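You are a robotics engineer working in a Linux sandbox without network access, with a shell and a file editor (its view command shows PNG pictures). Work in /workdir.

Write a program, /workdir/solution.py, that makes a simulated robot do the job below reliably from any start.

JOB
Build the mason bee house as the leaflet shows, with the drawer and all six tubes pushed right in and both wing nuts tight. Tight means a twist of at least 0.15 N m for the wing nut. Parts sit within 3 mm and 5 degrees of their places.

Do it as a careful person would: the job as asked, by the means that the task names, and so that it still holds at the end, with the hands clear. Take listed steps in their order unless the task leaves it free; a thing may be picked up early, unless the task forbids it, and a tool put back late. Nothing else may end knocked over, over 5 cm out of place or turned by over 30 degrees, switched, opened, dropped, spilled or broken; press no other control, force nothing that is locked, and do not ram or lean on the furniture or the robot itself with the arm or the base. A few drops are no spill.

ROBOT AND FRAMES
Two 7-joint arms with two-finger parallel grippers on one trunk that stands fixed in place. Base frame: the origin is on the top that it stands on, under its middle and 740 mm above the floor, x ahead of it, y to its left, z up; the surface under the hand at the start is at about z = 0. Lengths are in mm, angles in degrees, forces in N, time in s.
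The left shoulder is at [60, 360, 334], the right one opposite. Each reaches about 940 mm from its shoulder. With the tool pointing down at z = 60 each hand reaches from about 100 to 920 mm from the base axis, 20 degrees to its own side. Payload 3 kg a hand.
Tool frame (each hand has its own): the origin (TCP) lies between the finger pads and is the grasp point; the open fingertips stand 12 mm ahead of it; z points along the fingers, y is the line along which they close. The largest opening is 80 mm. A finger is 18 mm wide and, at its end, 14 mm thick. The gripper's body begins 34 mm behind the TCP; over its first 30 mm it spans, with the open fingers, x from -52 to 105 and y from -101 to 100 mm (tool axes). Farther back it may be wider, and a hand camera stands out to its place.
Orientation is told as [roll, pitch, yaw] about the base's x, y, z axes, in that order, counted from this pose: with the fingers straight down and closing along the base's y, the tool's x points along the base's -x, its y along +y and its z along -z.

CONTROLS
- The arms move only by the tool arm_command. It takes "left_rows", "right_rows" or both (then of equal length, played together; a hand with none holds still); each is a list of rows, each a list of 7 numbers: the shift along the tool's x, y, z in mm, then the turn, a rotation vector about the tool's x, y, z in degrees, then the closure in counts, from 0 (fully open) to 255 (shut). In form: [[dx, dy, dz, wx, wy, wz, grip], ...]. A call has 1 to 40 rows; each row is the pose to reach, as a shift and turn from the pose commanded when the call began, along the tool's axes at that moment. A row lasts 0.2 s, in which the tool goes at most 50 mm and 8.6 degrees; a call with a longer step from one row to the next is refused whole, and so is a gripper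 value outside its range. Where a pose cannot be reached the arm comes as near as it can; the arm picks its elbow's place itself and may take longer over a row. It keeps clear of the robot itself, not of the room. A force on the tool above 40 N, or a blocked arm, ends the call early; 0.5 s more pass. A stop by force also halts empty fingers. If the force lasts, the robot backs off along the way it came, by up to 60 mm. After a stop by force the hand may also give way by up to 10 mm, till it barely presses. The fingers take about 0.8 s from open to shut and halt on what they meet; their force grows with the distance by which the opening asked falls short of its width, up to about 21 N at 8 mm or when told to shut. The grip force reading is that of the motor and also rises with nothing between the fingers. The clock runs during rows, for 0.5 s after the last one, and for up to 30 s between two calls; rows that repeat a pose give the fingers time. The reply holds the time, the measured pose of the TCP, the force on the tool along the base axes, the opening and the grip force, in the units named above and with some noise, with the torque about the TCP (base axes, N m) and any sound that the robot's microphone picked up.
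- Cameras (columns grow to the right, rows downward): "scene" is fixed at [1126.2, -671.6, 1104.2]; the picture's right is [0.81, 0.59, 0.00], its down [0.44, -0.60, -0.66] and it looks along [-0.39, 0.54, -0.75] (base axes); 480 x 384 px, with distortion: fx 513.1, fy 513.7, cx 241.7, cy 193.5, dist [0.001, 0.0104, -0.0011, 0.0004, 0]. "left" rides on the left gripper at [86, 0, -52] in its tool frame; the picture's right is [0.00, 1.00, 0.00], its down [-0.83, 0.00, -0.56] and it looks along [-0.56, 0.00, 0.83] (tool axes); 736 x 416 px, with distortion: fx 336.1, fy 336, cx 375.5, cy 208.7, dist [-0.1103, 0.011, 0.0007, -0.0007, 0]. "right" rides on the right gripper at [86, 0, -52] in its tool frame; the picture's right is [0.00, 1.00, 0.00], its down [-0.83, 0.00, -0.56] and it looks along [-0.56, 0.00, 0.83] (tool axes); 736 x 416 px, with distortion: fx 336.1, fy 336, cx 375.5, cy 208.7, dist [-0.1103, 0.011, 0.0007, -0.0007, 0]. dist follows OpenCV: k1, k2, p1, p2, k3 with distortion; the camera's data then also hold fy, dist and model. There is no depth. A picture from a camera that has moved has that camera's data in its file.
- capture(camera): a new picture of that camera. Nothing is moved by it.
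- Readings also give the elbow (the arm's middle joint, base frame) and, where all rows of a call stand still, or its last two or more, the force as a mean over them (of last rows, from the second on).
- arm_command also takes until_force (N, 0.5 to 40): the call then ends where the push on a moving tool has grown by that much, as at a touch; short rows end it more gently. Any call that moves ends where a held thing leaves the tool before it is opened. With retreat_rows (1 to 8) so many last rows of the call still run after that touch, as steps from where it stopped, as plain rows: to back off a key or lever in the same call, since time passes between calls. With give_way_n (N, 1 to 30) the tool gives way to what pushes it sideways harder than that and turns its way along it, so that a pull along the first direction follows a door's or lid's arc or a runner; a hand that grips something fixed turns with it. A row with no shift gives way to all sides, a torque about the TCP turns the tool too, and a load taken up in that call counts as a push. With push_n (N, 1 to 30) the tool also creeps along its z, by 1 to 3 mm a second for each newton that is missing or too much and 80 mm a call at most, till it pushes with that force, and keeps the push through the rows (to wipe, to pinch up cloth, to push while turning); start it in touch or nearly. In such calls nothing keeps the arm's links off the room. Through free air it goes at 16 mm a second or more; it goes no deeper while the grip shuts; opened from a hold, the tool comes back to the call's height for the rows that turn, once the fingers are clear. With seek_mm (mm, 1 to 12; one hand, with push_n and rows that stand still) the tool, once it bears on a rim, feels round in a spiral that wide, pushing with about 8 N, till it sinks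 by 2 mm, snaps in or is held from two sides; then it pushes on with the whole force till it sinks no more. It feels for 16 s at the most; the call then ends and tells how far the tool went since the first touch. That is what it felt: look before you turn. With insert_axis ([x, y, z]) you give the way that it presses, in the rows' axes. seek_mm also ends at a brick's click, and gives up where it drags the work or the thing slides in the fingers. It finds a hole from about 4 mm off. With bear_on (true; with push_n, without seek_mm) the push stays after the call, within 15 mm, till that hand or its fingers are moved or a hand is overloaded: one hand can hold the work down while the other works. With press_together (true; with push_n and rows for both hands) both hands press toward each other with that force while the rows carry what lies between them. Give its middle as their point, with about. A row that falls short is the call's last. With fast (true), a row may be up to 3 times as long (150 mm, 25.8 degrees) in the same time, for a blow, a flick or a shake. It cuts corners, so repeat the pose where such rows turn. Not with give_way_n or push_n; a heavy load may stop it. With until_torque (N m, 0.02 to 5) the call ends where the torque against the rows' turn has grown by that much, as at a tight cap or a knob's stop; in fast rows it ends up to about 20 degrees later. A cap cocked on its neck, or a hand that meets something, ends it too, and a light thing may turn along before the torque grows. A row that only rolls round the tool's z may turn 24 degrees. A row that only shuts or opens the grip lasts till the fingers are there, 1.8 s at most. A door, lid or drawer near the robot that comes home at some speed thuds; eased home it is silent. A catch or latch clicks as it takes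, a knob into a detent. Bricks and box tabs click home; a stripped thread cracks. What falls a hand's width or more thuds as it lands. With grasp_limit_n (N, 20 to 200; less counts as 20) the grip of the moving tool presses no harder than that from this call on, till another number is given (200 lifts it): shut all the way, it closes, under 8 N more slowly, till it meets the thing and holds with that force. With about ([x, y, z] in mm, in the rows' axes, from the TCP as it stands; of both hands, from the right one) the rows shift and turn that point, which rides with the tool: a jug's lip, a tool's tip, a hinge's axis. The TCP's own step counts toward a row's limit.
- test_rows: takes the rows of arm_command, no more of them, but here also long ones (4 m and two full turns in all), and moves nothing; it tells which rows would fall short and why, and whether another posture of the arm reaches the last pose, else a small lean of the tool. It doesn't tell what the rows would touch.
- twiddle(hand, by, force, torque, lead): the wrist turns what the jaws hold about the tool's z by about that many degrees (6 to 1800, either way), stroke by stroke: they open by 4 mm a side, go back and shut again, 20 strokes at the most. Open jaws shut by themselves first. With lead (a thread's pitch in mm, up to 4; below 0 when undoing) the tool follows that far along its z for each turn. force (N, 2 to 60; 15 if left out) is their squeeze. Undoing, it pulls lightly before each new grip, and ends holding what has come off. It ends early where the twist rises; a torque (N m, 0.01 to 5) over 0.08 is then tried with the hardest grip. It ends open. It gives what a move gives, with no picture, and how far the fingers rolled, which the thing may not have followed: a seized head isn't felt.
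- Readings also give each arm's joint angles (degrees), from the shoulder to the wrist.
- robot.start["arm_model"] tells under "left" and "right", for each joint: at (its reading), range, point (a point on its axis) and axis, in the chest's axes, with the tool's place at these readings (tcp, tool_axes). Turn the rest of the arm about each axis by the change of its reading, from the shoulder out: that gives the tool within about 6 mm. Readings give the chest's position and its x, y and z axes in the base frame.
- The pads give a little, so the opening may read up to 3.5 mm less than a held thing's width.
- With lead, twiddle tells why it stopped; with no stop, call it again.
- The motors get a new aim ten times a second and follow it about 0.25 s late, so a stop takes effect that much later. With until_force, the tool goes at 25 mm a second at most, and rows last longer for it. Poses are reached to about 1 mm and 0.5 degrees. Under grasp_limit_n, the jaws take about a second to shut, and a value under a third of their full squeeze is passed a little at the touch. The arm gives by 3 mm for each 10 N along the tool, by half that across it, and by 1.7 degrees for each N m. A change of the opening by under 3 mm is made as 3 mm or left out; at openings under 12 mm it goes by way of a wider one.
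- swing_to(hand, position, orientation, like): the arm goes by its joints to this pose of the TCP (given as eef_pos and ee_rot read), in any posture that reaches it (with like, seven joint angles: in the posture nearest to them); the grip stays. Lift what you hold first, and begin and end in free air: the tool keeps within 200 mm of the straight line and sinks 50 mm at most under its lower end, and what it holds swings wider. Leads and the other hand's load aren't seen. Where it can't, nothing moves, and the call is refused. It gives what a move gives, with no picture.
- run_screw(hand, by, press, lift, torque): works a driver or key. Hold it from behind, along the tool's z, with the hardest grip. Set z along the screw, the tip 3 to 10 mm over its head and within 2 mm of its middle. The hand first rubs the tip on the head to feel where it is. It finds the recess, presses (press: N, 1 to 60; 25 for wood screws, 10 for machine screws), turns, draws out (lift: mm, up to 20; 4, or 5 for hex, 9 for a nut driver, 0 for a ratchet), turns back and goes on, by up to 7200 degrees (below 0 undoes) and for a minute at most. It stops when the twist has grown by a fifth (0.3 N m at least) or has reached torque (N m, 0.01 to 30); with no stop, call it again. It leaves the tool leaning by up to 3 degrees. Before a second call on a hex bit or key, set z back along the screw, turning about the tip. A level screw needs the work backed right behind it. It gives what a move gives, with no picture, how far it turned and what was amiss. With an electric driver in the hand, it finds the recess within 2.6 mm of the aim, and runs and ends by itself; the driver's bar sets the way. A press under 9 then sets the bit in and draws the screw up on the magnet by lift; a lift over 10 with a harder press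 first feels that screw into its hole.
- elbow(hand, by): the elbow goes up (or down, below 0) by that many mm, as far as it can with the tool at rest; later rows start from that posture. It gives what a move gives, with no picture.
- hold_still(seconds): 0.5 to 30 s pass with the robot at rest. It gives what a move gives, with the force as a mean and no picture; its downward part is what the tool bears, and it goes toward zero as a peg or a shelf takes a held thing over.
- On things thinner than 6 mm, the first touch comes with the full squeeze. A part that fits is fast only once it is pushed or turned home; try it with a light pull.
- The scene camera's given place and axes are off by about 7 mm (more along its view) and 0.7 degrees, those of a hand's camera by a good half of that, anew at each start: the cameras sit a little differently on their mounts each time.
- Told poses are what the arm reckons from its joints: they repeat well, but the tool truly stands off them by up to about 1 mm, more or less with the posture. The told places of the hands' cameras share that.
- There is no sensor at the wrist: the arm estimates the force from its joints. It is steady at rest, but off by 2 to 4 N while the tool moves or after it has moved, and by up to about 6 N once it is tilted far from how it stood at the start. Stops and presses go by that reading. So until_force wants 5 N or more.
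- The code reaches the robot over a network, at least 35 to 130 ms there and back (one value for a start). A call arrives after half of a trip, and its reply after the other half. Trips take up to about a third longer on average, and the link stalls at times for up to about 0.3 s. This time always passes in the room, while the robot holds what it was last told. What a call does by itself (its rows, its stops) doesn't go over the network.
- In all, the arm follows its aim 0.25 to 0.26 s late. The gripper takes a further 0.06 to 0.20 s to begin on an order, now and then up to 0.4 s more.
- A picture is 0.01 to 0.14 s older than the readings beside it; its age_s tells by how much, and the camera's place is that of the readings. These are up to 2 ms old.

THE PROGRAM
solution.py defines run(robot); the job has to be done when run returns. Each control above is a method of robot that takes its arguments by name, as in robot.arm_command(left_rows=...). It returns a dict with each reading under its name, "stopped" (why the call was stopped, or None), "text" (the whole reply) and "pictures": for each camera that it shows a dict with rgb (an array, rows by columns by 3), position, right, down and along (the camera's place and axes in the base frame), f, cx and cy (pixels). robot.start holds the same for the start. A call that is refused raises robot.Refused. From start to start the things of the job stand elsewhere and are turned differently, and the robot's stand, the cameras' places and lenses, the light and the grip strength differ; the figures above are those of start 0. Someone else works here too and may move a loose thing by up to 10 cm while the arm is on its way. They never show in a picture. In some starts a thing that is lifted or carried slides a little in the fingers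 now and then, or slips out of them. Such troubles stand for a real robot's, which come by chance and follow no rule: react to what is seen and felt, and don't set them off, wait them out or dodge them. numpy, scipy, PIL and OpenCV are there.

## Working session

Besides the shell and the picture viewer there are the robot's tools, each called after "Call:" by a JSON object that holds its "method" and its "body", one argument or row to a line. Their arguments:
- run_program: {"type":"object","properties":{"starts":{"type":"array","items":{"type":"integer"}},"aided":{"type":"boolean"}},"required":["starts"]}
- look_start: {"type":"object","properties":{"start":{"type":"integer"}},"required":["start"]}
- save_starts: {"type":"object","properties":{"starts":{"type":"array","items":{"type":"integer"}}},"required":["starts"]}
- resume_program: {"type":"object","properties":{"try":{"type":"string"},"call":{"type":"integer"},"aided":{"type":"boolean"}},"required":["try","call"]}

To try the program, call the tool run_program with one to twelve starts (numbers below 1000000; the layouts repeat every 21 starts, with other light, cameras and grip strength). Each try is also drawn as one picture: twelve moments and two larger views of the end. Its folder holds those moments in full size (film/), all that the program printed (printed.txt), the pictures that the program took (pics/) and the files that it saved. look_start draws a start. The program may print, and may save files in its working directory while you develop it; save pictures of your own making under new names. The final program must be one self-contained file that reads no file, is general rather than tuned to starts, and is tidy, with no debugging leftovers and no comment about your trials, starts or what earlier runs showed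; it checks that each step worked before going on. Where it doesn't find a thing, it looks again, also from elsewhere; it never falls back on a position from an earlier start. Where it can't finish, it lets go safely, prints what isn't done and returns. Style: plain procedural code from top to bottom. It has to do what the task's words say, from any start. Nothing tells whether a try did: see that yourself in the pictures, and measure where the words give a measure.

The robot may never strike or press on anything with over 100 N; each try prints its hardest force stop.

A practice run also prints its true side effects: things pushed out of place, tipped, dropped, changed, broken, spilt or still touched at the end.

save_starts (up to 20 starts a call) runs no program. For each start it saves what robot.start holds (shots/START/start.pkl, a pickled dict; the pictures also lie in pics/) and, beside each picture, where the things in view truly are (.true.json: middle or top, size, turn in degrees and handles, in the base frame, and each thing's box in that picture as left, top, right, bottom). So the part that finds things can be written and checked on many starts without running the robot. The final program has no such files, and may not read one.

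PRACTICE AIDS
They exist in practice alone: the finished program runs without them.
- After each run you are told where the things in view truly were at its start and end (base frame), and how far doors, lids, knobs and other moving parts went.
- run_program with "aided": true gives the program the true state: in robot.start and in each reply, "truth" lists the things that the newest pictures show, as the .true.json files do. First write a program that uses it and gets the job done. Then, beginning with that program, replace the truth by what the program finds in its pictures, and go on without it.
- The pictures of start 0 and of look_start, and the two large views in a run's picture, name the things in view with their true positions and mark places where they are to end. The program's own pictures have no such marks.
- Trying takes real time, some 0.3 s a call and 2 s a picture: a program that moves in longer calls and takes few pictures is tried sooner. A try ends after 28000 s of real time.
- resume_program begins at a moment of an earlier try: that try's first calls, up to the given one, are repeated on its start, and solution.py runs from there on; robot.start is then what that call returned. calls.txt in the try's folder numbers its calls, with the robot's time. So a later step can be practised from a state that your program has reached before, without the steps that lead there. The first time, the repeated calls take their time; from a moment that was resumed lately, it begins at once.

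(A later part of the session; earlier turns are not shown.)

```bash
cd /workdir && cat src/c_eye.py src/d_find.py
```

```text
# ---------------------------------------------------------------- pictures and edge fitting

CAMERA = shift(86, 0, -52)
CAMERA[:3, :3] = np.array([[0, 1, 0], [-0.8265, 0, -0.5629], [-0.5629, 0, 0.8265]]).T


def look(hand):
    """A picture of the hand's camera, with all that is needed to measure in it."""
    order("hold_still", seconds=0.5)
    picture = ROBOT["robot"].capture(camera=hand)["pictures"][hand]
    return make_view(hand, picture, tool_of(hand), gap_of(hand))


def make_view(hand, picture, tool, gap):
    light = cv2.GaussianBlur(np.sqrt(picture["rgb"].astype(np.float32) + 10), (0, 0), 0.8)
    tint = 2 * np.log(light[..., [0, 2]] / light[..., [1]])
    return {"hand": hand, "tool": tool, "gap": gap, "light": light, "tint": tint,
            "focus": np.array([picture["f"], picture["fy"]]), "centre": np.array([picture["cx"], picture["cy"]]),
            "dist": np.array(picture["dist"])}


def camera_of(view):
    return view["tool"] @ CAMERA @ MOUNT[view["hand"]]


def project(view, points):
    """The pixels at which points show. Those behind the camera or far aside fall outside the picture."""
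    local = apply(inverse(camera_of(view)), points)
    x, y = np.moveaxis(local[..., :2] / np.maximum(local[..., 2:], 1e-3), -1, 0)
    k1, k2, p1, p2, k3 = view["dist"]
    r = np.minimum(x * x + y * y, 3)
    scale = 1 + r * (k1 + r * (k2 + r * k3))
    bent = [x * scale + 2 * p1 * x * y + p2 * (r + 2 * x * x), y * scale + p1 * (r + 2 * y * y) + 2 * p2 * x * y]
    return np.clip(np.stack(bent, -1) * view["focus"] + view["centre"], -1e4, 1e4)


def sample(image, pixels):
    pixels = pixels.astype(np.float32)
    return cv2.remap(image, pixels[..., 0], pixels[..., 1], cv2.INTER_LINEAR, borderMode=cv2.BORDER_REPLICATE)


def in_picture(view, pixels, margin=4):
    return ((pixels > margin) & (pixels < np.array(view["light"].shape[1::-1]) - 1 - margin)).all(-1)


def hidden(points, eye, boxes, grow):
    """Which points the boxes hide from the eye."""
    way = eye - points
    way[np.abs(way) < 1e-9] = 1e-9
    a = (boxes[:, :, 0] - grow - points[:, None]) / way[:, None]
    b = (boxes[:, :, 1] + grow - points[:, None]) / way[:, None]
    enter, leave = np.minimum(a, b).max(2), np.maximum(a, b).min(2)
    return ((enter < leave) & (leave > 0) & (enter < 1)).any(1)


def own_edges(model, eye):
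    """The edge points and directions that a shape shows to an eye, in the shape's frame."""
    points, ways = [model["points"]], [model["ways"]]
    for middle, axis, radius, half, bores in model["rods"]:
        along, sight = np.eye(3)[axis], eye - middle
        out = sight - along * sight[axis]
        near = min(radius / np.linalg.norm(out), 1)
        out /= np.linalg.norm(out)
        for side in (-1, 1):
            rim = middle + radius * (near * out + side * np.sqrt(1 - near ** 2) * np.cross(along, out))
            flank = line_edges([rim - along * (half - 1), rim + along * (half - 1)], min(3, half / 3))
            ring, ring_ways = ring_edges(middle + side * half * along, axis, radius, 28)
            shown = ((ring - middle) @ out > near * radius) | (side * sight[axis] > half)
            points += [flank[0], ring[shown]]
            ways += [flank[1], ring_ways[shown]]
            for bore in bores if side * sight[axis] > half else ():
                ring, ring_ways = ring_edges(middle + side * half * along, axis, bore)
                points.append(ring)
                ways.append(ring_ways)
    for outline, outline_ways, half in model["plates"]:
        facing = (np.cross((0, 1, 0), outline_ways) * (eye - outline)).sum(1) > 0
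        for side in (-1, 1):
            shown = facing != (side * eye[1] > half)
            points.append(outline[shown] + (0, side * half, 0))
            ways.append(outline_ways[shown])
    points, ways = np.vstack(points), np.vstack(ways)
    shown = ~hidden(points, eye, model["boxes"], -0.15)
    return points[shown], ways[shown]


def shown_edges(view, name, pose):
    """The edge points and directions of a thing at a pose that neither the fingers nor other things hide."""
    eye = camera_of(view)[:3, 3]
    points, ways = own_edges(shape_of(name), apply(inverse(pose), eye))
    points, ways = apply(pose, points), ways @ pose[:3, :3].T
    shown = in_picture(view, project(view, points))
    points, ways = points[shown], ways[shown]
    covers = [(view["tool"], finger_boxes(view["gap"]), 0.8)] if name != "pads" else []
    covers += [(at, shape_of(n)["solid"], -0.4) for n, at in PLACE.items() if n != name and n not in BOARDS]
    covers += [(view["tool"] @ grasp, shape_of(n)["solid"], 0.5) for hand, (n, grasp) in HELD.items()
               if n != name and hand == view["hand"]]
    for at, boxes, grow in covers:
        shown = ~hidden(apply(inverse(at), points), apply(inverse(at), eye), boxes, grow)
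        points, ways = points[shown], ways[shown]
    return points, ways


def match_edges(view, name, pose, reach):
    """For each shown edge point: how far off the picture's edge lies, how strong it is, and that offset's slope."""
    points, ways = shown_edges(view, name, pose)
    pixels = project(view, points)
    along = project(view, points + ways) - pixels
    length = np.linalg.norm(along, axis=1)
    keep = length > 0.25
    if keep.sum() < 4:
        return np.zeros((0, 3)), np.zeros(0), np.zeros(0), np.zeros((0, 3))
    points, pixels, along = points[keep], pixels[keep], along[keep] / length[keep, None]
    across = np.c_[-along[:, 1], along[:, 0]]
    steps = np.arange(-reach - 1.5, reach + 1.6, 0.5)
    cuts = pixels[:, None] + steps[:, None] * across[:, None]
    profile = sum(sample(view["light"], cuts + a * along[:, None]) for a in (-1.5, 0, 1.5))
    contrast = 2 * np.linalg.norm(profile[:, 2:] - profile[:, :-2], axis=2) / profile.mean((1, 2))[:, None]
    steps = steps[1:-1]
    peak = (contrast[:, 1:-1] >= contrast[:, 2:]) & (contrast[:, 1:-1] > contrast[:, :-2])
    merit = peak * np.sqrt(contrast[:, 1:-1]) * np.exp(-0.7 * (steps[1:-1] / reach) ** 2)
    best, row = merit.argmax(1) + 1, np.arange(len(points))
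    a, b, c = contrast[row, best - 1], contrast[row, best], contrast[row, best + 1]
    offset = steps[best] + 0.5 * np.clip(0.5 * (a - c) / np.minimum(a - 2 * b + c, -1e-9), -1, 1)
    slope = np.stack([((project(view, points + 0.1 * e) - pixels) * across).sum(1) / 0.1 for e in np.eye(3)], 1)
    return points, offset, np.where(merit.max(1) > 0, b, 0), slope


def leverage(points, slope, pose):
    """How shifts and turns of a frame, along its own axes, move edge points across the picture."""
    return np.hstack([slope @ pose[:3, :3], np.radians(np.cross(points - pose[:3, 3], slope)) @ pose[:3, :3]])


def adjust(views, poses, freedom, reaches, cameras=(), pads=False):
    """Moves things, and the named hands' cameras on their mounts, till their edges meet those in the pictures.

    freedom tells how far each of a thing's three shifts and three turns may be expected to be off.
    With pads, the borders of the fully open fingers' pads count too, which sets the cameras right at close range.
    """
    names, poses = list(poses), dict(poses)
    stiffness = 1 / np.r_[np.tile(freedom, len(names)), np.tile([4, 4, 7, 0.4, 0.4, 0.4], len(cameras))] ** 2
    total = np.zeros(len(stiffness))
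    for reach in reaches:
        slopes, offsets, weights = [], [], []
        for view in views:
            for i, (name, pose) in enumerate([*poses.items()] + [("pads", view["tool"])] * pads):
                points, offset, contrast, slope = match_edges(view, name, pose, reach)
                rows = np.zeros((len(points), len(total)))
                if name in poses:
                    rows[:, 6 * i:6 * i + 6] = leverage(points, slope, pose @ shift(*shape_of(name)["middle"]))
                if view["hand"] in cameras:
                    k = 6 * (len(names) + cameras.index(view["hand"]))
                    rows[:, k:k + 6] = -leverage(points, slope, camera_of(view))
                slopes.append(rows)
                offsets.append(offset)
                weights.append(np.clip((contrast - 0.02) / 0.13, 0, 1))
        slopes, offsets, weights = np.vstack(slopes), np.concatenate(offsets), np.concatenate(weights)
        step = np.zeros(len(total))
        for scale in np.geomspace(reach / 2, max(0.5, reach / 6), 5):
            trust = weights / (1 + ((offsets - slopes @ step) / scale) ** 2)
            step = np.linalg.solve(slopes.T @ (slopes * trust[:, None]) + np.diag(stiffness),
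                                   slopes.T @ (trust * offsets) - stiffness * total)
        total += step
        moves = [shift(*s[:3]) @ turn(*s[3:]) for s in step.reshape(-1, 6)]
        for name, move in zip(names, moves):
            middle = shift(*shape_of(name)["middle"])
            poses[name] = poses[name] @ middle @ move @ inverse(middle)
        for hand, move in zip(cameras, moves[len(names):]):
            MOUNT[hand] = MOUNT[hand] @ move
    return poses


def agreement(views, name, pose):
    """The share of a thing's shown edge points that lie on an edge of the pictures; 0 if hardly any show."""
    met = [(np.abs(offset) < 1.1) * np.clip(contrast / 0.08, 0, 1) * (contrast > 0.03)
           for _, offset, contrast, _ in (match_edges(view, name, pose, 3) for view in views)]
    met = np.concatenate(met)
    return met.mean() if len(met) > 25 else 0.0


STANDING = (10, 10, 0.3, 0.1, 0.1, 10)
LOOSE = (10, 10, 5, 5, 5, 10)
FREEDOM = {"shell": STANDING, "tube board": STANDING, "roof board": STANDING, "leaflet": (10, 10, 10, 1, 5, 5)}


def fit(views, name, pose, freedom=STANDING, reaches=(8, 5, 3, 2, 2)):
    pose = adjust(views, {name: pose}, freedom, reaches)[name]
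    return pose, agreement(views, name, pose)


def view_pose(turned, target, distance):
    """The tool's pose, turned like the one given, that has the target a little above the middle of its picture."""
    pose = turned.copy()
    pose[:3, 3] = target - turned[:3, :3] @ apply(CAMERA, (0, -0.12 * distance, distance))
    return pose


# ---------------------------------------------------------------- finding things
# A thing is sought by its level edges and its colours, in plans that the pictures give of these levels.

CELL = 2.5
ORANGE, PALE, BROWN = (0.38, -0.44), (0.22, -0.3), (0.27, -0.3)      # log(red / green), log(blue / green)
GREEN, YELLOW, BLUE = (-0.39, -0.3), (0.23, -1.15), (-0.25, 0.16)


def patch(xs, ys, z):
    return np.array([(x, y, z) for x in xs for y in ys], float)


# kind -> height of its origin at rest, the turn after which it looks the same, levels of its edges, its colours
LOOKS = {
    "shell": (0, 360, (135,), [(ORANGE, patch((-70, 70), range(-70, 80, 20), 135)),
                               (ORANGE, patch(range(-50, 51, 20), (76,), 135))]),
    "roof": (8, 180, (10, 25.5), [(GREEN, patch((-80, -40, 40, 80), (-85, -40, 40, 85), 10))]),
    "block": (7, 180, (66, 83.2), [(PALE, patch((-52, -25, 25, 52), (-42, -15, 15, 42), 66))]),
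    "drawer": (7, 360, (23.8, 25.6), [(YELLOW, patch(range(-50, 51, 10), (-26.5,), 25.6)),
                                      (PALE, patch(range(-50, 51, 20), (46,), 23.8))]),
    "guard": (8, 180, (87,), [(GREEN, patch(range(-60, 61, 8), (0,), 87))]),
    "tube": (22.5, 180, (0,), [(BROWN, patch((-2, 2), range(-55, 56, 10), 0))]),
    "tube board": (0, 180, (7.5,), [(BLUE, patch((-95, -30, 30, 95), (-145, -70, 0, 70, 145), 7.5))]),
    "roof board": (0, 180, (7.5,), [(BLUE, patch((-110, -40, 40, 110), (-150, -70, 0, 70, 150), 7.5))]),
    "leaflet": (0, 360, (0, 87.4, 167.8), [(GREEN, patch((80, 100, 120), (13, 23, 33), 44))]),
}
RECLINED = turn(-28, 0, 0)


def table_tint(views):
    """The tint of the brighter, nearly white part of what the views show of the work area."""
    spots = patch(range(250, 600, 8), range(-450, 450, 8), 0)
    tints = []
    for view in views:
        pixels = project(view, spots)
        pixels = pixels[None, in_picture(view, pixels)]
        tint, light = sample(view["tint"], pixels)[0], sample(view["light"], pixels)[0, :, 1]
        plain = np.abs(tint).max(1) < 0.27
        tints.append(tint[plain & (light > np.median(light[plain]))])
    return np.median(np.vstack(tints), 0)


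def free_pixels(view, names=(), grow=2):
    """Where the picture shows neither the fingers, nor what they hold, nor the named things."""
    mask = np.full(view["light"].shape[:2], 255, np.uint8)
    covers = [(view["tool"], finger_boxes(view["gap"]))] + [(PLACE[n], shape_of(n)["solid"]) for n in names]
    if view["hand"] in HELD:
        name, grasp = HELD[view["hand"]]
        covers.append((view["tool"] @ grasp, shape_of(name)["solid"]))
    for pose, boxes in covers:
        for box in boxes:
            pixels = project(view, apply(pose, skin([box + [-grow, grow]], 40)))
            cv2.fillConvexPoly(mask, cv2.convexHull(pixels.astype(np.int32)), 0)
    return (cv2.erode(mask, np.ones((5, 5)), borderValue=0) > 0).astype(np.float32)


def plan_grid(centre, reach):
    steps = [np.arange(-int(r / CELL), int(r / CELL) + 1) * CELL + c for c, r in zip(centre, reach)]
    return np.stack(np.meshgrid(*steps, [0.0], indexing="ij"), -1)[:, :, 0]


def plan_of(views, masks, grid, height, measure):
    """The mean over the views of what a measure gives on a level, seen from above."""
    total, count = 0, 0.3
    for view, mask in zip(views, masks):
        pixels = project(view, grid + (0, 0, height))
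        shown = sample(mask, pixels)[..., None]
        total, count = total + shown * measure(view, pixels), count + shown
    return (total / count).astype(np.float32)


def edge_measure(view, pixels):
    """The edges' strength and direction, the latter as twice their angle."""
    plan = np.log(sample(view["light"], pixels))
    a, b = (cv2.Sobel(plan, cv2.CV_32F, *axis) / 2 for axis in ((0, 1), (1, 0)))
    size = np.sqrt((a * a + b * b).sum(2)) + 1e-6
    doubled = np.dstack([(b * b - a * a).sum(2), -2 * (a * b).sum(2)])
    return doubled * (np.minimum(size / 0.2, 1) / size ** 2)[..., None]


def likeness(tint, colour):
    return np.exp(-0.5 * ((tint - colour) ** 2).sum(-1) / (0.05 + 0.16 * np.linalg.norm(colour)) ** 2)


def candidates(views, name, centre, reach, count, rest=None):
    """The likeliest poses of a thing that stands within reach of a centre, best first."""
    kind = kind_of(name)
    usual, period, levels, colours = LOOKS[kind]
    rest = usual if rest is None else rest
    stance = RECLINED if kind == "leaflet" else np.eye(4)
    points, ways = own_edges(SHAPES[kind], apply(inverse(stance), (0, 0, 1e4)))
    points, ways = apply(stance, points), ways @ stance[:3, :3].T
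    level = np.abs(points[:, 2:] - levels)
    chosen = ((level.min(1) < 0.3) & (np.abs(ways[:, 2]) < 0.1)).nonzero()[0]
    chosen = chosen[np.linspace(0, len(chosen) - 1, 70).astype(int)]
    points, level = points[chosen], level[chosen].argmin(1)
    angles = np.degrees(np.arctan2(ways[chosen, 1], ways[chosen, 0]))
    rim = int(np.linalg.norm(points[:, :2], axis=1).max() / CELL) + 3
    grid = plan_grid(centre, np.add(reach, rim * CELL))
    house = ("shell", *FITTED) if name in ("shell", *FITTED) else ()
    covers = [n for n in PLACE if n != name and n not in BOARDS + TUBES + NUTS + house]
    masks = [free_pixels(view, covers, -2) for view in views]
    edges = []
    for height in levels:
        field = cv2.GaussianBlur(plan_of(views, masks, grid, rest + height, edge_measure), (0, 0), 0.8)
        edges.append([field @ np.float32([np.cos(a), np.sin(a)]) for a in np.radians(np.arange(0, 360, 20))])
    paints = [plan_of(views, masks, grid, rest + spots[0, 2],
                      lambda v, pixels: likeness(sample(v["tint"], pixels) - WHITE[v["hand"]], colour)[..., None])[..., 0]
              for colour, spots in colours]
    rows, columns = np.array(grid.shape[:2]) - 2 * rim
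    best, best_yaw = np.full((rows, columns), -9, np.float32), np.zeros((rows, columns))
    painted = np.vstack([spots for _, spots in colours])
    for yaw in range(0, period, 3):
        layers = [[edges[k][int(round((a + yaw) / 10)) % 18] for k, a in zip(level, angles)],
                  [paint for paint, (_, spots) in zip(paints, colours) for _ in spots]]
        score = 0
        for weight, plans, spots in zip((1, 0.5), layers, (points, painted)):
            votes = np.zeros((rows, columns), np.float32)
            for plan, (i, j) in zip(plans, np.round(apply(turn(0, 0, yaw), spots)[:, :2] / CELL).astype(int) + rim):
                votes += plan[i:i + rows, j:j + columns]
            score = score + weight * votes / len(spots)
        best_yaw[score > best] = yaw
        best = np.maximum(best, score)
    found = []
    for _ in range(count):
        i, j = np.unravel_index(best.argmax(), best.shape)
        found.append((flat(*grid[i + rim, j + rim, :2], rest, best_yaw[i, j]) @ stance, best[i, j]))
        best[max(i - 5, 0):i + 6, max(j - 5, 0):j + 6] = -9
    return found


def clutter(view, mask):
    """Where the picture has sharp edges of all directions close together, apart from those of the boards."""
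    mask = mask.copy()
    for name in BOARDS:
        rims = apply(PLACE[name], box_edges(shape_of(name)["boxes"], 2)[0])
        for x, y in project(view, rims).astype(int):
            cv2.circle(mask, (x, y), 2, 0, -1)
    a, b = (cv2.Sobel(np.log(view["light"]), cv2.CV_32F, *axis) / 2 for axis in ((1, 0), (0, 1)))
    size = np.sqrt((a * a + b * b).sum(2)) + 1e-6
    weight = mask * np.clip((size - 0.06) / 0.2, 0, 1) / size ** 2
    width = view["focus"][0] * 7 / camera_of(view)[2, 3]
    xx, xy, yy = (cv2.GaussianBlur(part.sum(2) * weight, (0, 0), width) for part in (a * a, a * b, b * b))
    return (xx + yy - np.hypot(xx - yy, 2 * xy)) * width / 6


def nut_spots(views, centre, reach, count):
    """Places where something small lies on the table or a board, the most striking first."""
    grid = plan_grid(centre, reach)
    masks = [free_pixels(view, [n for n in PLACE if n not in BOARDS], 3) for view in views]
    for view, mask in zip(views, masks):
        view["clutter"] = clutter(view, mask)
    score = plan_of(views, masks, grid, 10, lambda v, pixels: np.sqrt(sample(v["clutter"], pixels).clip(0))[..., None])
    score = cv2.GaussianBlur(score, (0, 0), 1)
    near = [(np.abs(apply(inverse(PLACE[name]), grid)[..., :2]) < shape_of(name)["high"][:2] + 130).all(2)
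            for name in BOARDS]
    score[~(near[0] | near[1])] = 0
    for hand in HANDS:
        score[np.linalg.norm(grid[..., :2] - ROBOT[hand]["points"][0, :2], axis=2) < 150] = 0
    spots = []
    for _ in range(count):
        i, j = np.unravel_index(score.argmax(), score.shape)
        spots.append(grid[i, j] + (0, 0, ground_at(grid[i, j])))
        score[np.linalg.norm(grid - grid[i, j], axis=2) < 24] = 0
    return spots


def hole_darkness(views, pose):
    """How much darker the block's holes are than the wood between them, if it has this pose."""
    darkness = []
    for view in views:
        sight = apply(inverse(pose), camera_of(view)[:3, 3]) - (0, -50, 33)
        spots = [project(view, apply(pose, np.add(HOLES, (aside, 0, 0)))) for aside in (0, 15)]
        shown = sample(free_pixels(view, [n for n in PLACE if n != "block" and n not in BOARDS], -3), spots[0][None])[0] > 0.5
        if -sight[1] > 0.12 * np.linalg.norm(sight) and shown.sum() > 2:
            hole, wood = (sample(view["light"], pixels[None, shown]).mean() for pixels in spots)
            darkness.append(np.log(wood / hole))
    return np.median(darkness) if darkness else None


def ground_at(spot):
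    """The height of the table or the board at a spot."""
    on = [(np.abs(apply(inverse(PLACE[name]), spot)[..., :2]) < shape_of(name)["high"][:2]).all(-1) for name in BOARDS]
    return 8.0 * (on[0] | on[1])


def resting(views, name, pose):
    """Fits a thing's pose. If it lies level at a height where things rest, it is taken to be exactly there."""
    if name in TUBES:
        racked = "rack" not in PLACE or (np.abs(apply(inverse(PLACE["rack"]), pose[:3, 3])[:2] + (0, 88)) < (92, 30)).all()
        return fit(views, name, flat(*pose[:2, 3], 22.5 if racked else ground_at(pose[:3, 3]) + 6.5, yaw_of(pose)))
    pose, score = fit(views, name, pose, FREEDOM.get(name, LOOSE))
    for height in (0, 8):
        if lean_of(pose) < 1.5 and abs(pose[2, 3] - height) < 3.5:
            return fit(views, name, flat(*pose[:2, 3], height, yaw_of(pose)), reaches=(3, 2))
    return pose, score


def find(views, name, centre, reach):
    """Looks for a thing in the views and notes its pose. Tells whether it was found."""
    fits = []
    for pose, _ in candidates(views, name, centre, reach, 12 if name in TUBES else 3) if views else ():
        pose, score = resting(views, name, pose)
        twins = [apply(inverse(PLACE[n]), pose[:3, 3]) for n in TUBES if name in TUBES and n != name and n in PLACE]
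        if all((np.abs(twin) > (10, 100, 20)).any() for twin in twins):
            fits.append((score, pose))
    score, pose = max(fits, key=lambda entry: entry[0], default=(0, None))
    if score < 0.55:
        return False
    if name == "block":
        front, back = hole_darkness(views, pose), hole_darkness(views, pose @ turn(0, 0, 180))
        if front is None and back is None:
            return False
        if (0.1 if front is None else front) < (0.1 if back is None else back):
            pose = resting(views, name, pose @ turn(0, 0, 180))[0]
    put(name, pose)
    return True


LYING = shift(0, 0, 6.9) @ turn(90, 0, 0) @ shift(0, 0, -8.5)
# how a nut can rest: upright, lying or on its wings; the turn after which it looks the same; its freedom
STANCES = [(np.eye(4), 180, (2, 2, 1, 0.3, 0.3, 8)), (LYING, 360, (2, 1.5, 2, 1.5, 8, 10)),
           (shift(0, 0, 17) @ turn(180, 0, 0), 180, (2, 2, 1, 0.3, 0.3, 8))]


def faint_edges(view):
    """The direction of the picture's edges, as twice their angle, with even faint ones at full strength."""
    a, b = (cv2.Sobel(np.log(view["light"]), cv2.CV_32F, *axis) / 2 for axis in ((1, 0), (0, 1)))
    size = np.sqrt((a * a + b * b).sum(2)) + 1e-6
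    doubled = np.dstack([(b * b - a * a).sum(2), -2 * (a * b).sum(2)])
    return cv2.GaussianBlur(doubled * (np.minimum(size / 0.1, 1) / size ** 2)[..., None], (0, 0), 0.7)


def nut_scores(views, name, pose, offsets):
    """How well a nut's outline meets the pictures' edges, for each of some shifts of a pose."""
    total = np.zeros(len(offsets))
    for view in views:
        points, ways = shown_edges(view, name, pose)
        if len(points):
            pixels = project(view, points)
            angles = 2 * np.arctan2(*(project(view, points + ways) - pixels).T[::-1])
            moved = project(view, points.mean(0) + offsets) - project(view, points.mean(0))
            met = sample(view["faint"], pixels + moved[:, None]) * np.c_[np.cos(angles), np.sin(angles)]
            total += met.sum((1, 2)) / max(len(points), 115)
    return total / len(views)


def nut_at(views, name, spot, reach, rises=(0,)):
    """Looks whether a nut stands or lies near a spot, or some heights above it, and if so notes its pose."""
    for view in views:
        view["faint"] = faint_edges(view)
    steps = np.linspace(-reach, reach, min(2 * reach + 1, 101))
    offsets = np.vstack([patch(steps, steps, z) for z in rises])
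    for twin in set(NUTS) & set(PLACE) - {name}:
        offsets = offsets[np.linalg.norm(spot + offsets - middle_of(twin), axis=1) > 16]
    if spot[2] < 20:
        grounds = [ground_at(spot + offsets + (x, y, 0)) for x in (-12, 12) for y in (-12, 12)]
        offsets = np.vstack([offsets[(np.min(grounds, 0) <= z) & (np.max(grounds, 0) >= z)] + (0, 0, z - spot[2])
                             for z in (0, 4, 8)])
    fits = []
    for stance, period, freedom in STANCES:
        starts = []
        for yaw in range(0, period, 10):
            scores = nut_scores(views, name, flat(*spot, yaw) @ stance, offsets)
            starts.append((scores.max(), flat(*spot + offsets[scores.argmax()], yaw) @ stance))
        for _, start in sorted(starts, key=lambda entry: -entry[0])[:4]:
            pose = adjust(views, {name: start}, freedom, (3, 2, 2))[name]
            fits.append((nut_scores(views, name, pose, np.zeros((1, 3)))[0] * agreement(views, name, pose), pose))
    score, pose = max(fits, key=lambda entry: entry[0])
    if score > 0.17:
        put(name, pose)
    return score > 0.17
```

```bash
cd /workdir && cat src/e_plan.py src/f_look.py
```

```text
# ---------------------------------------------------------------- planning

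BLOCK_HOME = shift(0, 19.5, 47.7)
HOMES = {"drawer": shift(0, -52.5, 11.7), "block": BLOCK_HOME, "guard": shift(0, -71.7, 47.7), "roof": shift(0, -6, 135)}
TUBE_HOMES = [shift(x, -15, z - 0.7) for x, _, z in HOLES]      # in the block's frame, the lower row first


def grasps(width, opening, points, turns):
    """Grasps: the tool's pose in the thing's frame, the width between the pads and the opening to come with."""
    return [(shift(*point) @ aimed(*angles), width, opening) for angles in turns for point in points]


ACROSS, ALONG = ((0, 0), (180, 0)), ((90, 0), (-90, 0))
GRASPS = {
    "shell": grasps(12, 34, [(x, 76.5, 118) for x in (0, 15, -15)], ACROSS),
    "drawer": grasps(25.5, 35, [(0, -35.7, 25)], ACROSS),
    "block": grasps(17.8, 38, [(0, 0, 80)], ALONG) + grasps(17.8, 38, [(0, 15, 80), (0, -15, 80)], ALONG),
    "guard": grasps(6, 26, [(0, 0, 84), (20, 0, 84), (-20, 0, 84)], ACROSS),
    "roof": grasps(20, 40, [(0, 0, 24), (0, 20, 24), (0, -20, 24)], ALONG),
    "tube": grasps(13, 19, [(0, -59.5, 3)], [(90, 33), (90, 26), (90, 40)]),
}
DRAWER_SIDES = grasps(5.1, 15, [(-57.2, 10, 25), (57.2, 10, 25)], ALONG)

# kind -> where it begins to enter the house and where it is let go, as shifts from its home
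WAYS = {"drawer": ((0, -78.5, 1.8), (0, -29, 0.6)), "block": ((0, 0, 87.5), (0, 0, 0)),
        "guard": ((0, 0, 87.5), (0, 0, 0)), "roof": ((0, 0, 21), (0, 0, 0)), "tube": ((0, -95, 0.9), (0, -37, 0.7))}
# kind -> the point that is pushed on, and the leans of the tool that can do it
PUSHES = {"drawer": ((0, -48.5, 13), (35, 25, 45)), "tube": ((0, -60, 0), (58, 65))}
FINGER_EDGE = shift(9, 0, 12)


def put(name, pose):
    """Notes where a thing is. The shell and the parts that are built in go together."""
    if name in FITTED:
        name, pose = "shell", pose @ inverse(FITTED[name])
    PLACE[name] = pose
    if name == "shell":
        PLACE.update({part: pose @ local for part, local in FITTED.items()})


def without(name, test, *arguments, **options):
    """What a test gives if a thing is out of the way."""
    stood = PLACE.pop(name)
    result = test(*arguments, **options)
    PLACE[name] = stood
    return result


def hands_for(name):
    """The hands, the one whose shoulder is nearer to the thing first."""
    return sorted(HANDS, key=lambda hand: np.linalg.norm(ROBOT[hand]["points"][0] - middle_of(name)))


def floor_of(name):
    """The height of what a nut rests on."""
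    lowest = apply(PLACE[name], (0, 0, 8.5))[2] - 7.5
    return min((0, 8, apply(PLACE["roof"], (0, 0, 10))[2]), key=lambda level: abs(level - lowest))


def pinch(name, point, heading, lean, above=0):
    """The tool's pose in a nut's frame that has a point between the pads and the fingertips just clear of the floor."""
    pose = aimed(heading, lean)
    height = floor_of(name) + above + 1.4 + np.abs(pose[2, :3]) @ FINGER_EDGE[:3, 3]
    pose[:3, 3] = point + pose[:3, 2] * (height - point[2]) / pose[2, 2]
    return inverse(PLACE[name]) @ pose


def hub_grasps(name):
    hub = apply(PLACE[name], (0, 0, 4.6))
    return [(pinch(name, hub, yaw_of(PLACE[name]) + side, 0, 0.8), 12.6, 30) for side in (0, 180)]


def wing_grasps(name):
    """Grasps of a nut by the tips of its wings. That of a lying nut has the camera above when the nut is stood up."""
    pose = PLACE[name]
    turns = [(yaw_of(pose) + side, 0) for side in (90, -90)]
    if lean_of(pose) > 45:
        turns = [(np.degrees(np.arctan2(pose[1, 2], pose[0, 2])), lean) for lean in (-10, 0)]
    return [(pinch(name, apply(pose, (0, 0, 13)), *angles), 33, 42) for angles in turns]


def moving_grasps(name):
    """Grasps that do for moving a thing aside. A nut is taken any way round, or above a board's edge by its ends."""
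    if name not in NUTS:
        return GRASPS[name] + (DRAWER_SIDES if name == "drawer" else [])
    middle, yaw = apply(PLACE[name], (0, 0, 7.5)), yaw_of(PLACE[name])
    turns = sorted(range(0, 360, 15), key=lambda angle: abs(wrap(2 * angle)))
    return [(pinch(name, apply(flat(*middle, yaw + angle), (aside, 0, 0)), yaw + angle, lean, above), 12, 42)
            for above, lean, aside in ((0, 0, 0), (0, -22, 0), (8, 0, 0), (0, 0, 5), (0, 0, -5), (8, -22, 0))
            for angle in turns[:6 if above else None]]


def takings(name, options, hands=None):
    """The hands and grasps by which a thing can be taken, each with the pose that the thing is then said to have."""
    poses = [PLACE[name]]
    if kind_of(name) == "tube":
        way = poses[0][:3, 1]
        level = flat(*poses[0][:3, 3], np.degrees(np.arctan2(-way[0], way[1]))) @ turn(np.degrees(way[2]), 0, 0)
        poses = [level, level @ turn(0, 0, 180)]
    for hand in hands or hands_for(name):
        for grasp in options:
            for pose in poses:
                if passable(hand, [raised(pose @ grasp[0], 55), pose @ grasp[0]], grasp[2], (name,)):
                    yield hand, grasp, pose


def way_in(name):
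    """The direction in which a part goes in, in its own frame."""
    return np.array([0, 1, 0] if kind_of(name) in PUSHES else [0, 0, -1])


def on_way(name, home, depth):
    """The part's pose when it has entered the house by so much."""
    return PLACE["shell"] @ home @ shift(*WAYS[kind_of(name)][0] + depth * way_in(name))


def plan_part(name, home, spare=5):
    """A taking with which the part can also be built in, or None."""
    way = [on_way(name, home, -16), PLACE["shell"] @ home @ shift(*WAYS[kind_of(name)][1])]
    if load_room(name, way[0], ("shell", *FITTED, *BOARDS)) < 5 + spare / 2:
        return None
    for hand, grasp, pose in takings(name, GRASPS[kind_of(name)]):
        if without(name, passable, hand, [at @ grasp[0] for at in way], grasp[2], ("shell",), spare):
            return hand, grasp, pose
    return None


def plan_push(name, home, hands=HANDS, spare=5):
    """A hand, and its pose when its shut fingers have pushed the part home, or None."""
    point, leans = PUSHES[kind_of(name)]
    end = PLACE["shell"] @ home @ shift(*point) @ shift(-0.12 * home[0, 3], 0, 0)
    back = shift(*end[:3, 1] * (WAYS[kind_of(name)][1][1] - 15))
    for hand in hands:
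        for lean in leans:
            pose = end @ aimed(90, lean) @ inverse(FINGER_EDGE)
            if without(name, passable, hand, [back @ pose, pose], 0, spare=spare):
                return hand, pose
    return None


def plan_backing(hand, home, postures, spare=4):
    """The pose in which a hand's shut fingers stand behind the shell, in line with the push on a part, or None."""
    for height in home[2, 3] + np.array([10, 30]):
        for lean in (55, 42, 68):
            for aside in (0, 25, -25, 50, -50):
                edge = shift(home[0, 3], 83.5 + 13.5 * abs(np.sin(np.radians(aside))), np.clip(height, 45, 122))
                pose = PLACE["shell"] @ edge @ aimed(aside - 90, lean) @ inverse(FINGER_EDGE)
                if all(passable(hand, [pose @ shift(0, 0, -25), pose], 0, ("shell", *FITTED), spare, other_joints=joints)
                       for joints in postures):
                    return pose
    return None


def drawer_goes_in(spare):
    return goes_in("drawer", HOMES["drawer"], spare)


def once_in(homes, test, *arguments):
    """What a test gives once some more parts are built in."""
    places, fitted = dict(PLACE), dict(FITTED)
    FITTED.update({**homes, **fitted})
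    put("shell", PLACE["shell"])
    result = test(*arguments)
    for table, before in ((PLACE, places), (FITTED, fitted)):
        table.clear()
        table.update(before)
    return result


def goes_in(name, home, spare):
    """Whether a part is built in or can be. A tube may be tight, so the other hand has to get behind the house."""
    if name in FITTED:
        return True
    plan = plan_part(name, home, spare)
    if plan is None or kind_of(name) not in PUSHES:
        return plan is not None
    push = plan_push(name, home, (plan[0], other(plan[0])), spare)
    return bool(push) and (name == "drawer" or plan_backing(other(push[0]), home, [solve(*push)], spare / 2) is not None)


def nuts_in_reach(spare):
    """Whether each nut can be taken, in a few ways if there is to be much to spare."""
    return all(len(list(zip(range(spare // 3), takings(name, moving_grasps(name))))) == spare // 3
               for name in NUTS if name in PLACE)


def studs_in_reach(spare):
    return all(any(plan_turning(stud, hand, spare) for hand in HANDS) for stud in STUDS)


def rest_goes_in(spare):
    """Whether all the parts after the drawer can be built in, with the shell standing as it does."""
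    end = PLACE["shell"] @ BLOCK_HOME @ shift(0, -75, 18) @ aimed(90, 58)
    if TUBES[5] not in FITTED and solve(hands_for(TUBES[5])[0], end, spare=spare) is None:
        return False
    done = {"drawer": HOMES["drawer"]}
    for name, home in [("block", BLOCK_HOME), (TUBES[0], BLOCK_HOME @ TUBE_HOMES[0]),
                       (TUBES[5], BLOCK_HOME @ TUBE_HOMES[2]), ("guard", HOMES["guard"]), ("roof", HOMES["roof"])]:
        if not once_in(done, goes_in, name, home, spare) or name == "roof" and not once_in(done, nuts_in_reach, spare):
            return False
        done[name] = home
    return once_in(done, studs_in_reach, spare // 2)


def free_places(name):
    """Poses on and between the boards where a thing has room, the roomier and nearer ones first."""
    stance = np.eye(4)
    if name in NUTS:
        stance = shift(*-PLACE[name][:2, 3], -floor_of(name)) @ PLACE[name]
    frame = PLACE["tube board"]
    corners = np.vstack([apply(inverse(frame) @ PLACE[board], shape_of(board)["points"]) for board in BOARDS])
    body = apply(stance, shape_of(name)["skin"])
    low, high = body.min(0), body.max(0)
    foot = patch(*[np.linspace(a, b, int((b - a) / 12) + 2) for a, b in zip(low[:2], high[:2])], 7)
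    edge = max(20, 0.9 * (high - low)[:2].min() / 2)
    skip = (name, *FITTED) if name == "shell" else (name,)
    found = []
    for spot in apply(frame, patch(*[np.arange(a + edge, b - edge, 17) for a, b in
                                     zip(corners.min(0)[:2], corners.max(0)[:2])], 0)):
        ground = ground_at(spot)
        if distances(np.array([[*spot[:2], ground + 7]]), skip + BOARDS * bool(ground))[0] < edge:
            continue
        for yaw in range(0, 360, 15 if name == "shell" else 30):
            pose = flat(*spot[:2], ground, yaw_of(frame) + yaw)
            room = distances(apply(pose, foot), skip + BOARDS * bool(ground)).min()
            if room > 9 and (ground_at(apply(pose, foot * 1.05)) == ground).all():
                moved, turned = apart(PLACE[name], pose @ stance)
                found.append((moved + 0.3 * turned - 4 * min(room, 30), pose @ stance))
    return [pose for _, pose in sorted(found, key=lambda entry: entry[0])]


def plan_move(name, goal):
    """A taking and a height at which a thing can be moved to a pose, or None."""
    way = [between(PLACE[name], goal, share) for share in np.linspace(0, 1, 11)]
    for lift in (7, 16, 30, 45, 105):
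        if min(load_room(name, raised(pose, lift), FITTED if name == "shell" else ()) for pose in way) > 5:
            for hand, grasp, _ in takings(name, moving_grasps(name)):
                tools = [raised(pose, lift) @ grasp[0] for pose in way] + [goal @ grasp[0]]
                if without(name, passable, hand, tools, grasp[2]):
                    return hand, grasp, lift
            return None
    return None


def plan_place(name, need):
    """A pose of a thing at which a need is met, with the move that takes it there, or None."""
    start = PLACE[name]
    places = free_places(name)
    for spare in (14, 8):
        for goal in places:
            put(name, goal)
            fine = need(spare)
            put(name, start)
            move = fine and plan_move(name, goal)
            if move:
                return goal, *move
    return None


STUDS = shift(-68, 0, 10), shift(68, 0, 10)                             # in the roof's frame
LEDGES = [shift(x, y, 10) for x in (-62, 62) for y in (-67, 67)]        # where a nut can be stood on the roof


def plan_standing(name, spare=5):
    """A taking with which a nut can be stood on the roof, and its pose there, or None."""
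    options = wing_grasps(name) + (hub_grasps(name) if lean_of(PLACE[name]) < 45 else [])
    for hand, grasp, _ in takings(name, options):
        goals = [PLACE["roof"] @ ledge @ turn(0, 0, yaw) for ledge in LEDGES for yaw in range(0, 360, 15)]
        goals = [goal for goal in goals if without(name, hand_room, goal @ grasp[0], grasp[2]) > 3.5]
        for need in (20, spare):
            for goal in goals:
                if without(name, passable, hand, [raised(goal, 45) @ grasp[0], goal @ grasp[0]], grasp[2], spare=need):
                    return hand, grasp, goal
    return None


def plan_steadying(hand, spots, postures, spare):
    """The pose in which a hand's shut fingers rest on one of some spots of the house, clear of the other arm, or None."""
    for lean in (55, 42, 68):
        for x, y, z in spots:
            inward = np.degrees(np.arctan2(-y, -x))
            for aside in (0, 30, -30, 60, -60):
                pose = PLACE["shell"] @ shift(x, y, z) @ aimed(inward + aside, lean) @ shift(9, 0, -12)
                if all(passable(hand, [raised(pose, 25), pose], 0, ("roof", "shell"), spare, other_joints=joints)
                       for joints in postures):
                    return pose
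    return None


def plan_turning(stud, hand, spare=5):
    """The pose from which a hand can turn a nut by half a turn, and that of the other hand meanwhile, or None."""
    for heading in range(0, 360, 20):
        start = PLACE["roof"] @ stud @ shift(0, 0, 17) @ aimed(heading, 0)
        sweep = [start @ turn(0, 0, angle) for angle in range(0, 181, 45)]
        if passable(hand, [raised(start, 45)] + sweep, 42, NUTS, spare + 5):
            postures = follow(hand, start, sweep[2], solve(hand, start))
            postures = postures and postures + (follow(hand, sweep[2], sweep[4], postures[-1]) or [])
            corners = apply(FITTED["roof"], [(-stud[0, 3], y, 10) for y in (-72, 72)])
            steady = postures and plan_steadying(other(hand), corners, postures[::4], spare)
            if steady is not None:
                return start, steady
    return None


# ---------------------------------------------------------------- looking round

AREA = (430, 0), (370, 560)
OVERVIEW = (470, 230, 180), (480, 200, 90), (480, 170, -90)
SECOND_OVERVIEW = (380, 330, 180), (420, 60, 135), (560, 260, 135)


def overviews(spots):
    """Views of the whole table. Each free hand takes its camera to the spots on its own side."""
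    views = []
    for hand, side in zip(HANDS, (1, -1)):
        if not busy(hand):
            make_way(hand)
            open_to(hand, 80)
            for x, y, heading in spots:
                pose = aimed(heading * side, 24)
                pose[:3, 3] = (x, y * side, 440) - pose[:3, :3] @ CAMERA[:3, 3]
                if travel(hand, pose):
                    views.append(look(hand))
            park(hand)
    return views


def in_sight(spot, tool):
    """Whether no tall thing stands between a hand's camera and the ground round a spot."""
    points = np.array([spot + (x, y, 0) for x in (-15, 15) for y in (-15, 15)])
    eye = (tool @ CAMERA)[:3, 3]
    return not any(hidden(apply(inverse(PLACE[n]), points), apply(inverse(PLACE[n]), eye), shape_of(n)["solid"], 0).any()
                   for n in ("shell", "roof", "block", "leaflet") if n in PLACE)


def views_round(spot, distance=380, count=3):
    """Views of a spot from several sides, taken by a free hand."""
    views = []
    for hand in sorted(HANDS, key=lambda h: np.linalg.norm(ROBOT[h]["points"][0] - spot)):
        if busy(hand) or len(views) > 1:
            continue
        make_way(hand)
        open_to(hand, 80)
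        for farther, lean in ((0, 0), (40, -15), (110, -25)):
            for heading in (180, 60, -60, 120, -120, 0):
                pose = view_pose(aimed(heading, lean), spot, distance + farther)
                if (len(views) < count and all(apart(pose, view["tool"])[1] > 50 for view in views)
                        and in_sight(spot, pose) and passable(hand, [pose], 80, room=15) and travel(hand, pose)):
                    views.append(look(hand))
    return views


def search(name, views, centre, reach):
    """Finds a thing in the views at hand, else from nearer by, else in new views of the whole table."""
    if views:
        if find(views, name, centre, reach):
            return True
        centre = candidates(views, name, centre, reach, 1)[0][0][:2, 3]
    if find(views_round(np.r_[centre, 30]), name, centre, (170, 170)):
        return True
    return find(overviews(OVERVIEW + SECOND_OVERVIEW), name, *AREA)


def nut_near(name, spot, reach=14):
    """Looks from nearby whether a nut stands or lies near a spot."""
    views = views_round(spot + (0, 0, 8), 190, 2)
    return bool(views) and nut_at(views, name, spot, reach)


def nut_among(name, views, centre, reach):
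    """Looks for a nut at the most striking spots in some views."""
    return bool(views) and any(nut_near(name, spot) for spot in nut_spots(views, centre, reach, 3))


def find_again(name):
    """Looks for a thing where it last was, then farther and farther away."""
    if name not in NUTS:
        return search(name, [], middle_of(name)[:2], None)
    if name in PLACE:
        spot = np.r_[middle_of(name)[:2], floor_of(name)]
        del PLACE[name]
        if (nut_near(name, spot, 25) or spot[2] > 20 and nut_near(name, apply(PLACE["roof"], (0, 0, 10)), 100)
                or nut_among(name, views_round(spot * (1, 1, 0)), spot[:2], (170, 170))):
            return True
    return nut_among(name, overviews(OVERVIEW + SECOND_OVERVIEW), *AREA)


def survey():
    """Finds everything on the table, and how the cameras sit on their mounts."""
    views = overviews(OVERVIEW)
    for hand in HANDS:
        WHITE[hand] = table_tint([view for view in views if view["hand"] == hand])
    for name in ("shell", "roof", "block", "drawer"):
        PLACE[name] = candidates(views, name, *AREA, 1)[0][0]
    PLACE.update(adjust(views, PLACE, (5, 5, 2, 2, 2, 3), (12, 12, 8, 5, 3, 2, 2), HANDS))
    PLACE.update(adjust(views, PLACE, (5, 5, 2, 2, 2, 3), (8, 8, 5, 3, 2, 2), HANDS, pads=True))
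    if not all(search(name, views, *AREA) for name in ("leaflet", "shell", "roof", "guard", "block", "drawer", *TUBES)):
        return False
    tubes = np.mean([middle_of(name) for name in TUBES], 0)
    if not (search("tube board", views, tubes[:2], (110, 110))
            and search("roof board", views, middle_of("guard")[:2], (190, 190))):
        return False
    if apply(inverse(PLACE["tube board"]), tubes)[1] > 0:
        PLACE["tube board"] = PLACE["tube board"] @ turn(0, 0, 180)
    PLACE["rack"], PLACE["stand"] = PLACE["tube board"], PLACE["guard"]
    PLACE.update(zip(TUBES, sorted((PLACE[name] for name in TUBES), key=lambda at: -apart(at, PLACE["shell"])[0])))
    for name in NUTS:
        nut_among(name, views, *AREA)
    return True


def front_view(hand, distance=230):
    """A view down on the house's front, by this hand if it can get there, or None."""
    target = apply(PLACE["shell"], (0, -70, 70))
    for hand in (hand, other(hand)):
        for heading, lean in ((90, 58), (90, 45), (-90, 15), (0, 25), (180, 25)):
            pose = view_pose(PLACE["shell"] @ aimed(heading, lean), target, distance)
            if not busy(hand) and passable(hand, [pose], gap_of(hand), room=12):
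                make_way(hand)
                if travel(hand, pose):
                    return look(hand)
    return None


def refit(view, name, pose, freedom, nudges):
    """Fits a thing's pose from where it is thought to be and, till the fit is good, from some poses beside that."""
    fits = []
    for nudge in [np.eye(4), *nudges]:
        fits.append(fit([view], name, nudge @ pose, freedom, (5, 3, 2, 2) if name in NUTS else (12, 8, 5, 3, 2, 2)))
        if fits[-1][1] > 0.75 or name in NUTS:
            break
    return max(fits, key=lambda entry: entry[1])


def still_there(view, name):
    """Tells whether a thing shows about where it is thought to be, and notes its exact pose."""
    up = np.abs(PLACE[name][2, :3]) > 0.7
    nudges = [shift(*apply(turn(0, 0, yaw_of(PLACE[name]) + angle), (far, 0, 0)))
              for far in (6, 13) for angle in range(0, 360, 90)]
    pose, score = refit(view, name, PLACE[name], np.where([*~up, *up], 10, 0.3), nudges)
    if score > 0.45:
        put(name, pose)
    return score > 0.45


def check_house(hand):
    """Notes where the house stands now, looking for it if need be. Gives a view of its front, or None."""
    for _ in range(2):
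        view = front_view(hand)
        if view and still_there(view, "shell"):
            return view
        if not find_again("roof" if "roof" in FITTED else "shell"):
            break
    return None


def still_held(view, freedom=(3, 3, 3, 3, 3, 3)):
    """Tells whether the hand's load shows in its fingers, and notes how it sits there."""
    name, grasp = HELD[view["hand"]]
    slides = [shift(x, 0, z) @ turn(0, tilt, 0) for x, z, tilt in
              ((0, 6, 0), (0, 0, 10), (0, 0, -10), (6, 0, 0), (-6, 0, 0), (0, 0, 22), (0, 0, -22))]
    nudges = [view["tool"] @ slide @ inverse(view["tool"]) for slide in slides]
    pose, score = refit(view, name, view["tool"] @ grasp, freedom, nudges)
    if score > 0.45:
        HELD[view["hand"]] = name, inverse(view["tool"]) @ pose
    return score > 0.45


def short_of_home(view, name, home):
    """How far a part in the house is from its home along its way in, or None if it doesn't show there."""
    way = way_in(name)
    freedom = (*(0.6 + 2.4 * np.abs(way)), 0.3, 0.3, 0.3) if way[1] else (1.5, 1.5, 3, 2, 2, 1)
    starts = [PLACE["shell"] @ home @ shift(*-out * way) for out in range(0, 46 if way[1] else 23, 3)]
    pose, score = max((fit([view], name, start, freedom, (4, 2, 2)) for start in starts), key=lambda f: f[1])
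    if score < 0.5:
        return None
    PLACE[name] = pose
    corners = shape_of(name)["skin"]
    return ((corners - apply(inverse(PLACE["shell"] @ home) @ pose, corners)) @ way).max()
```

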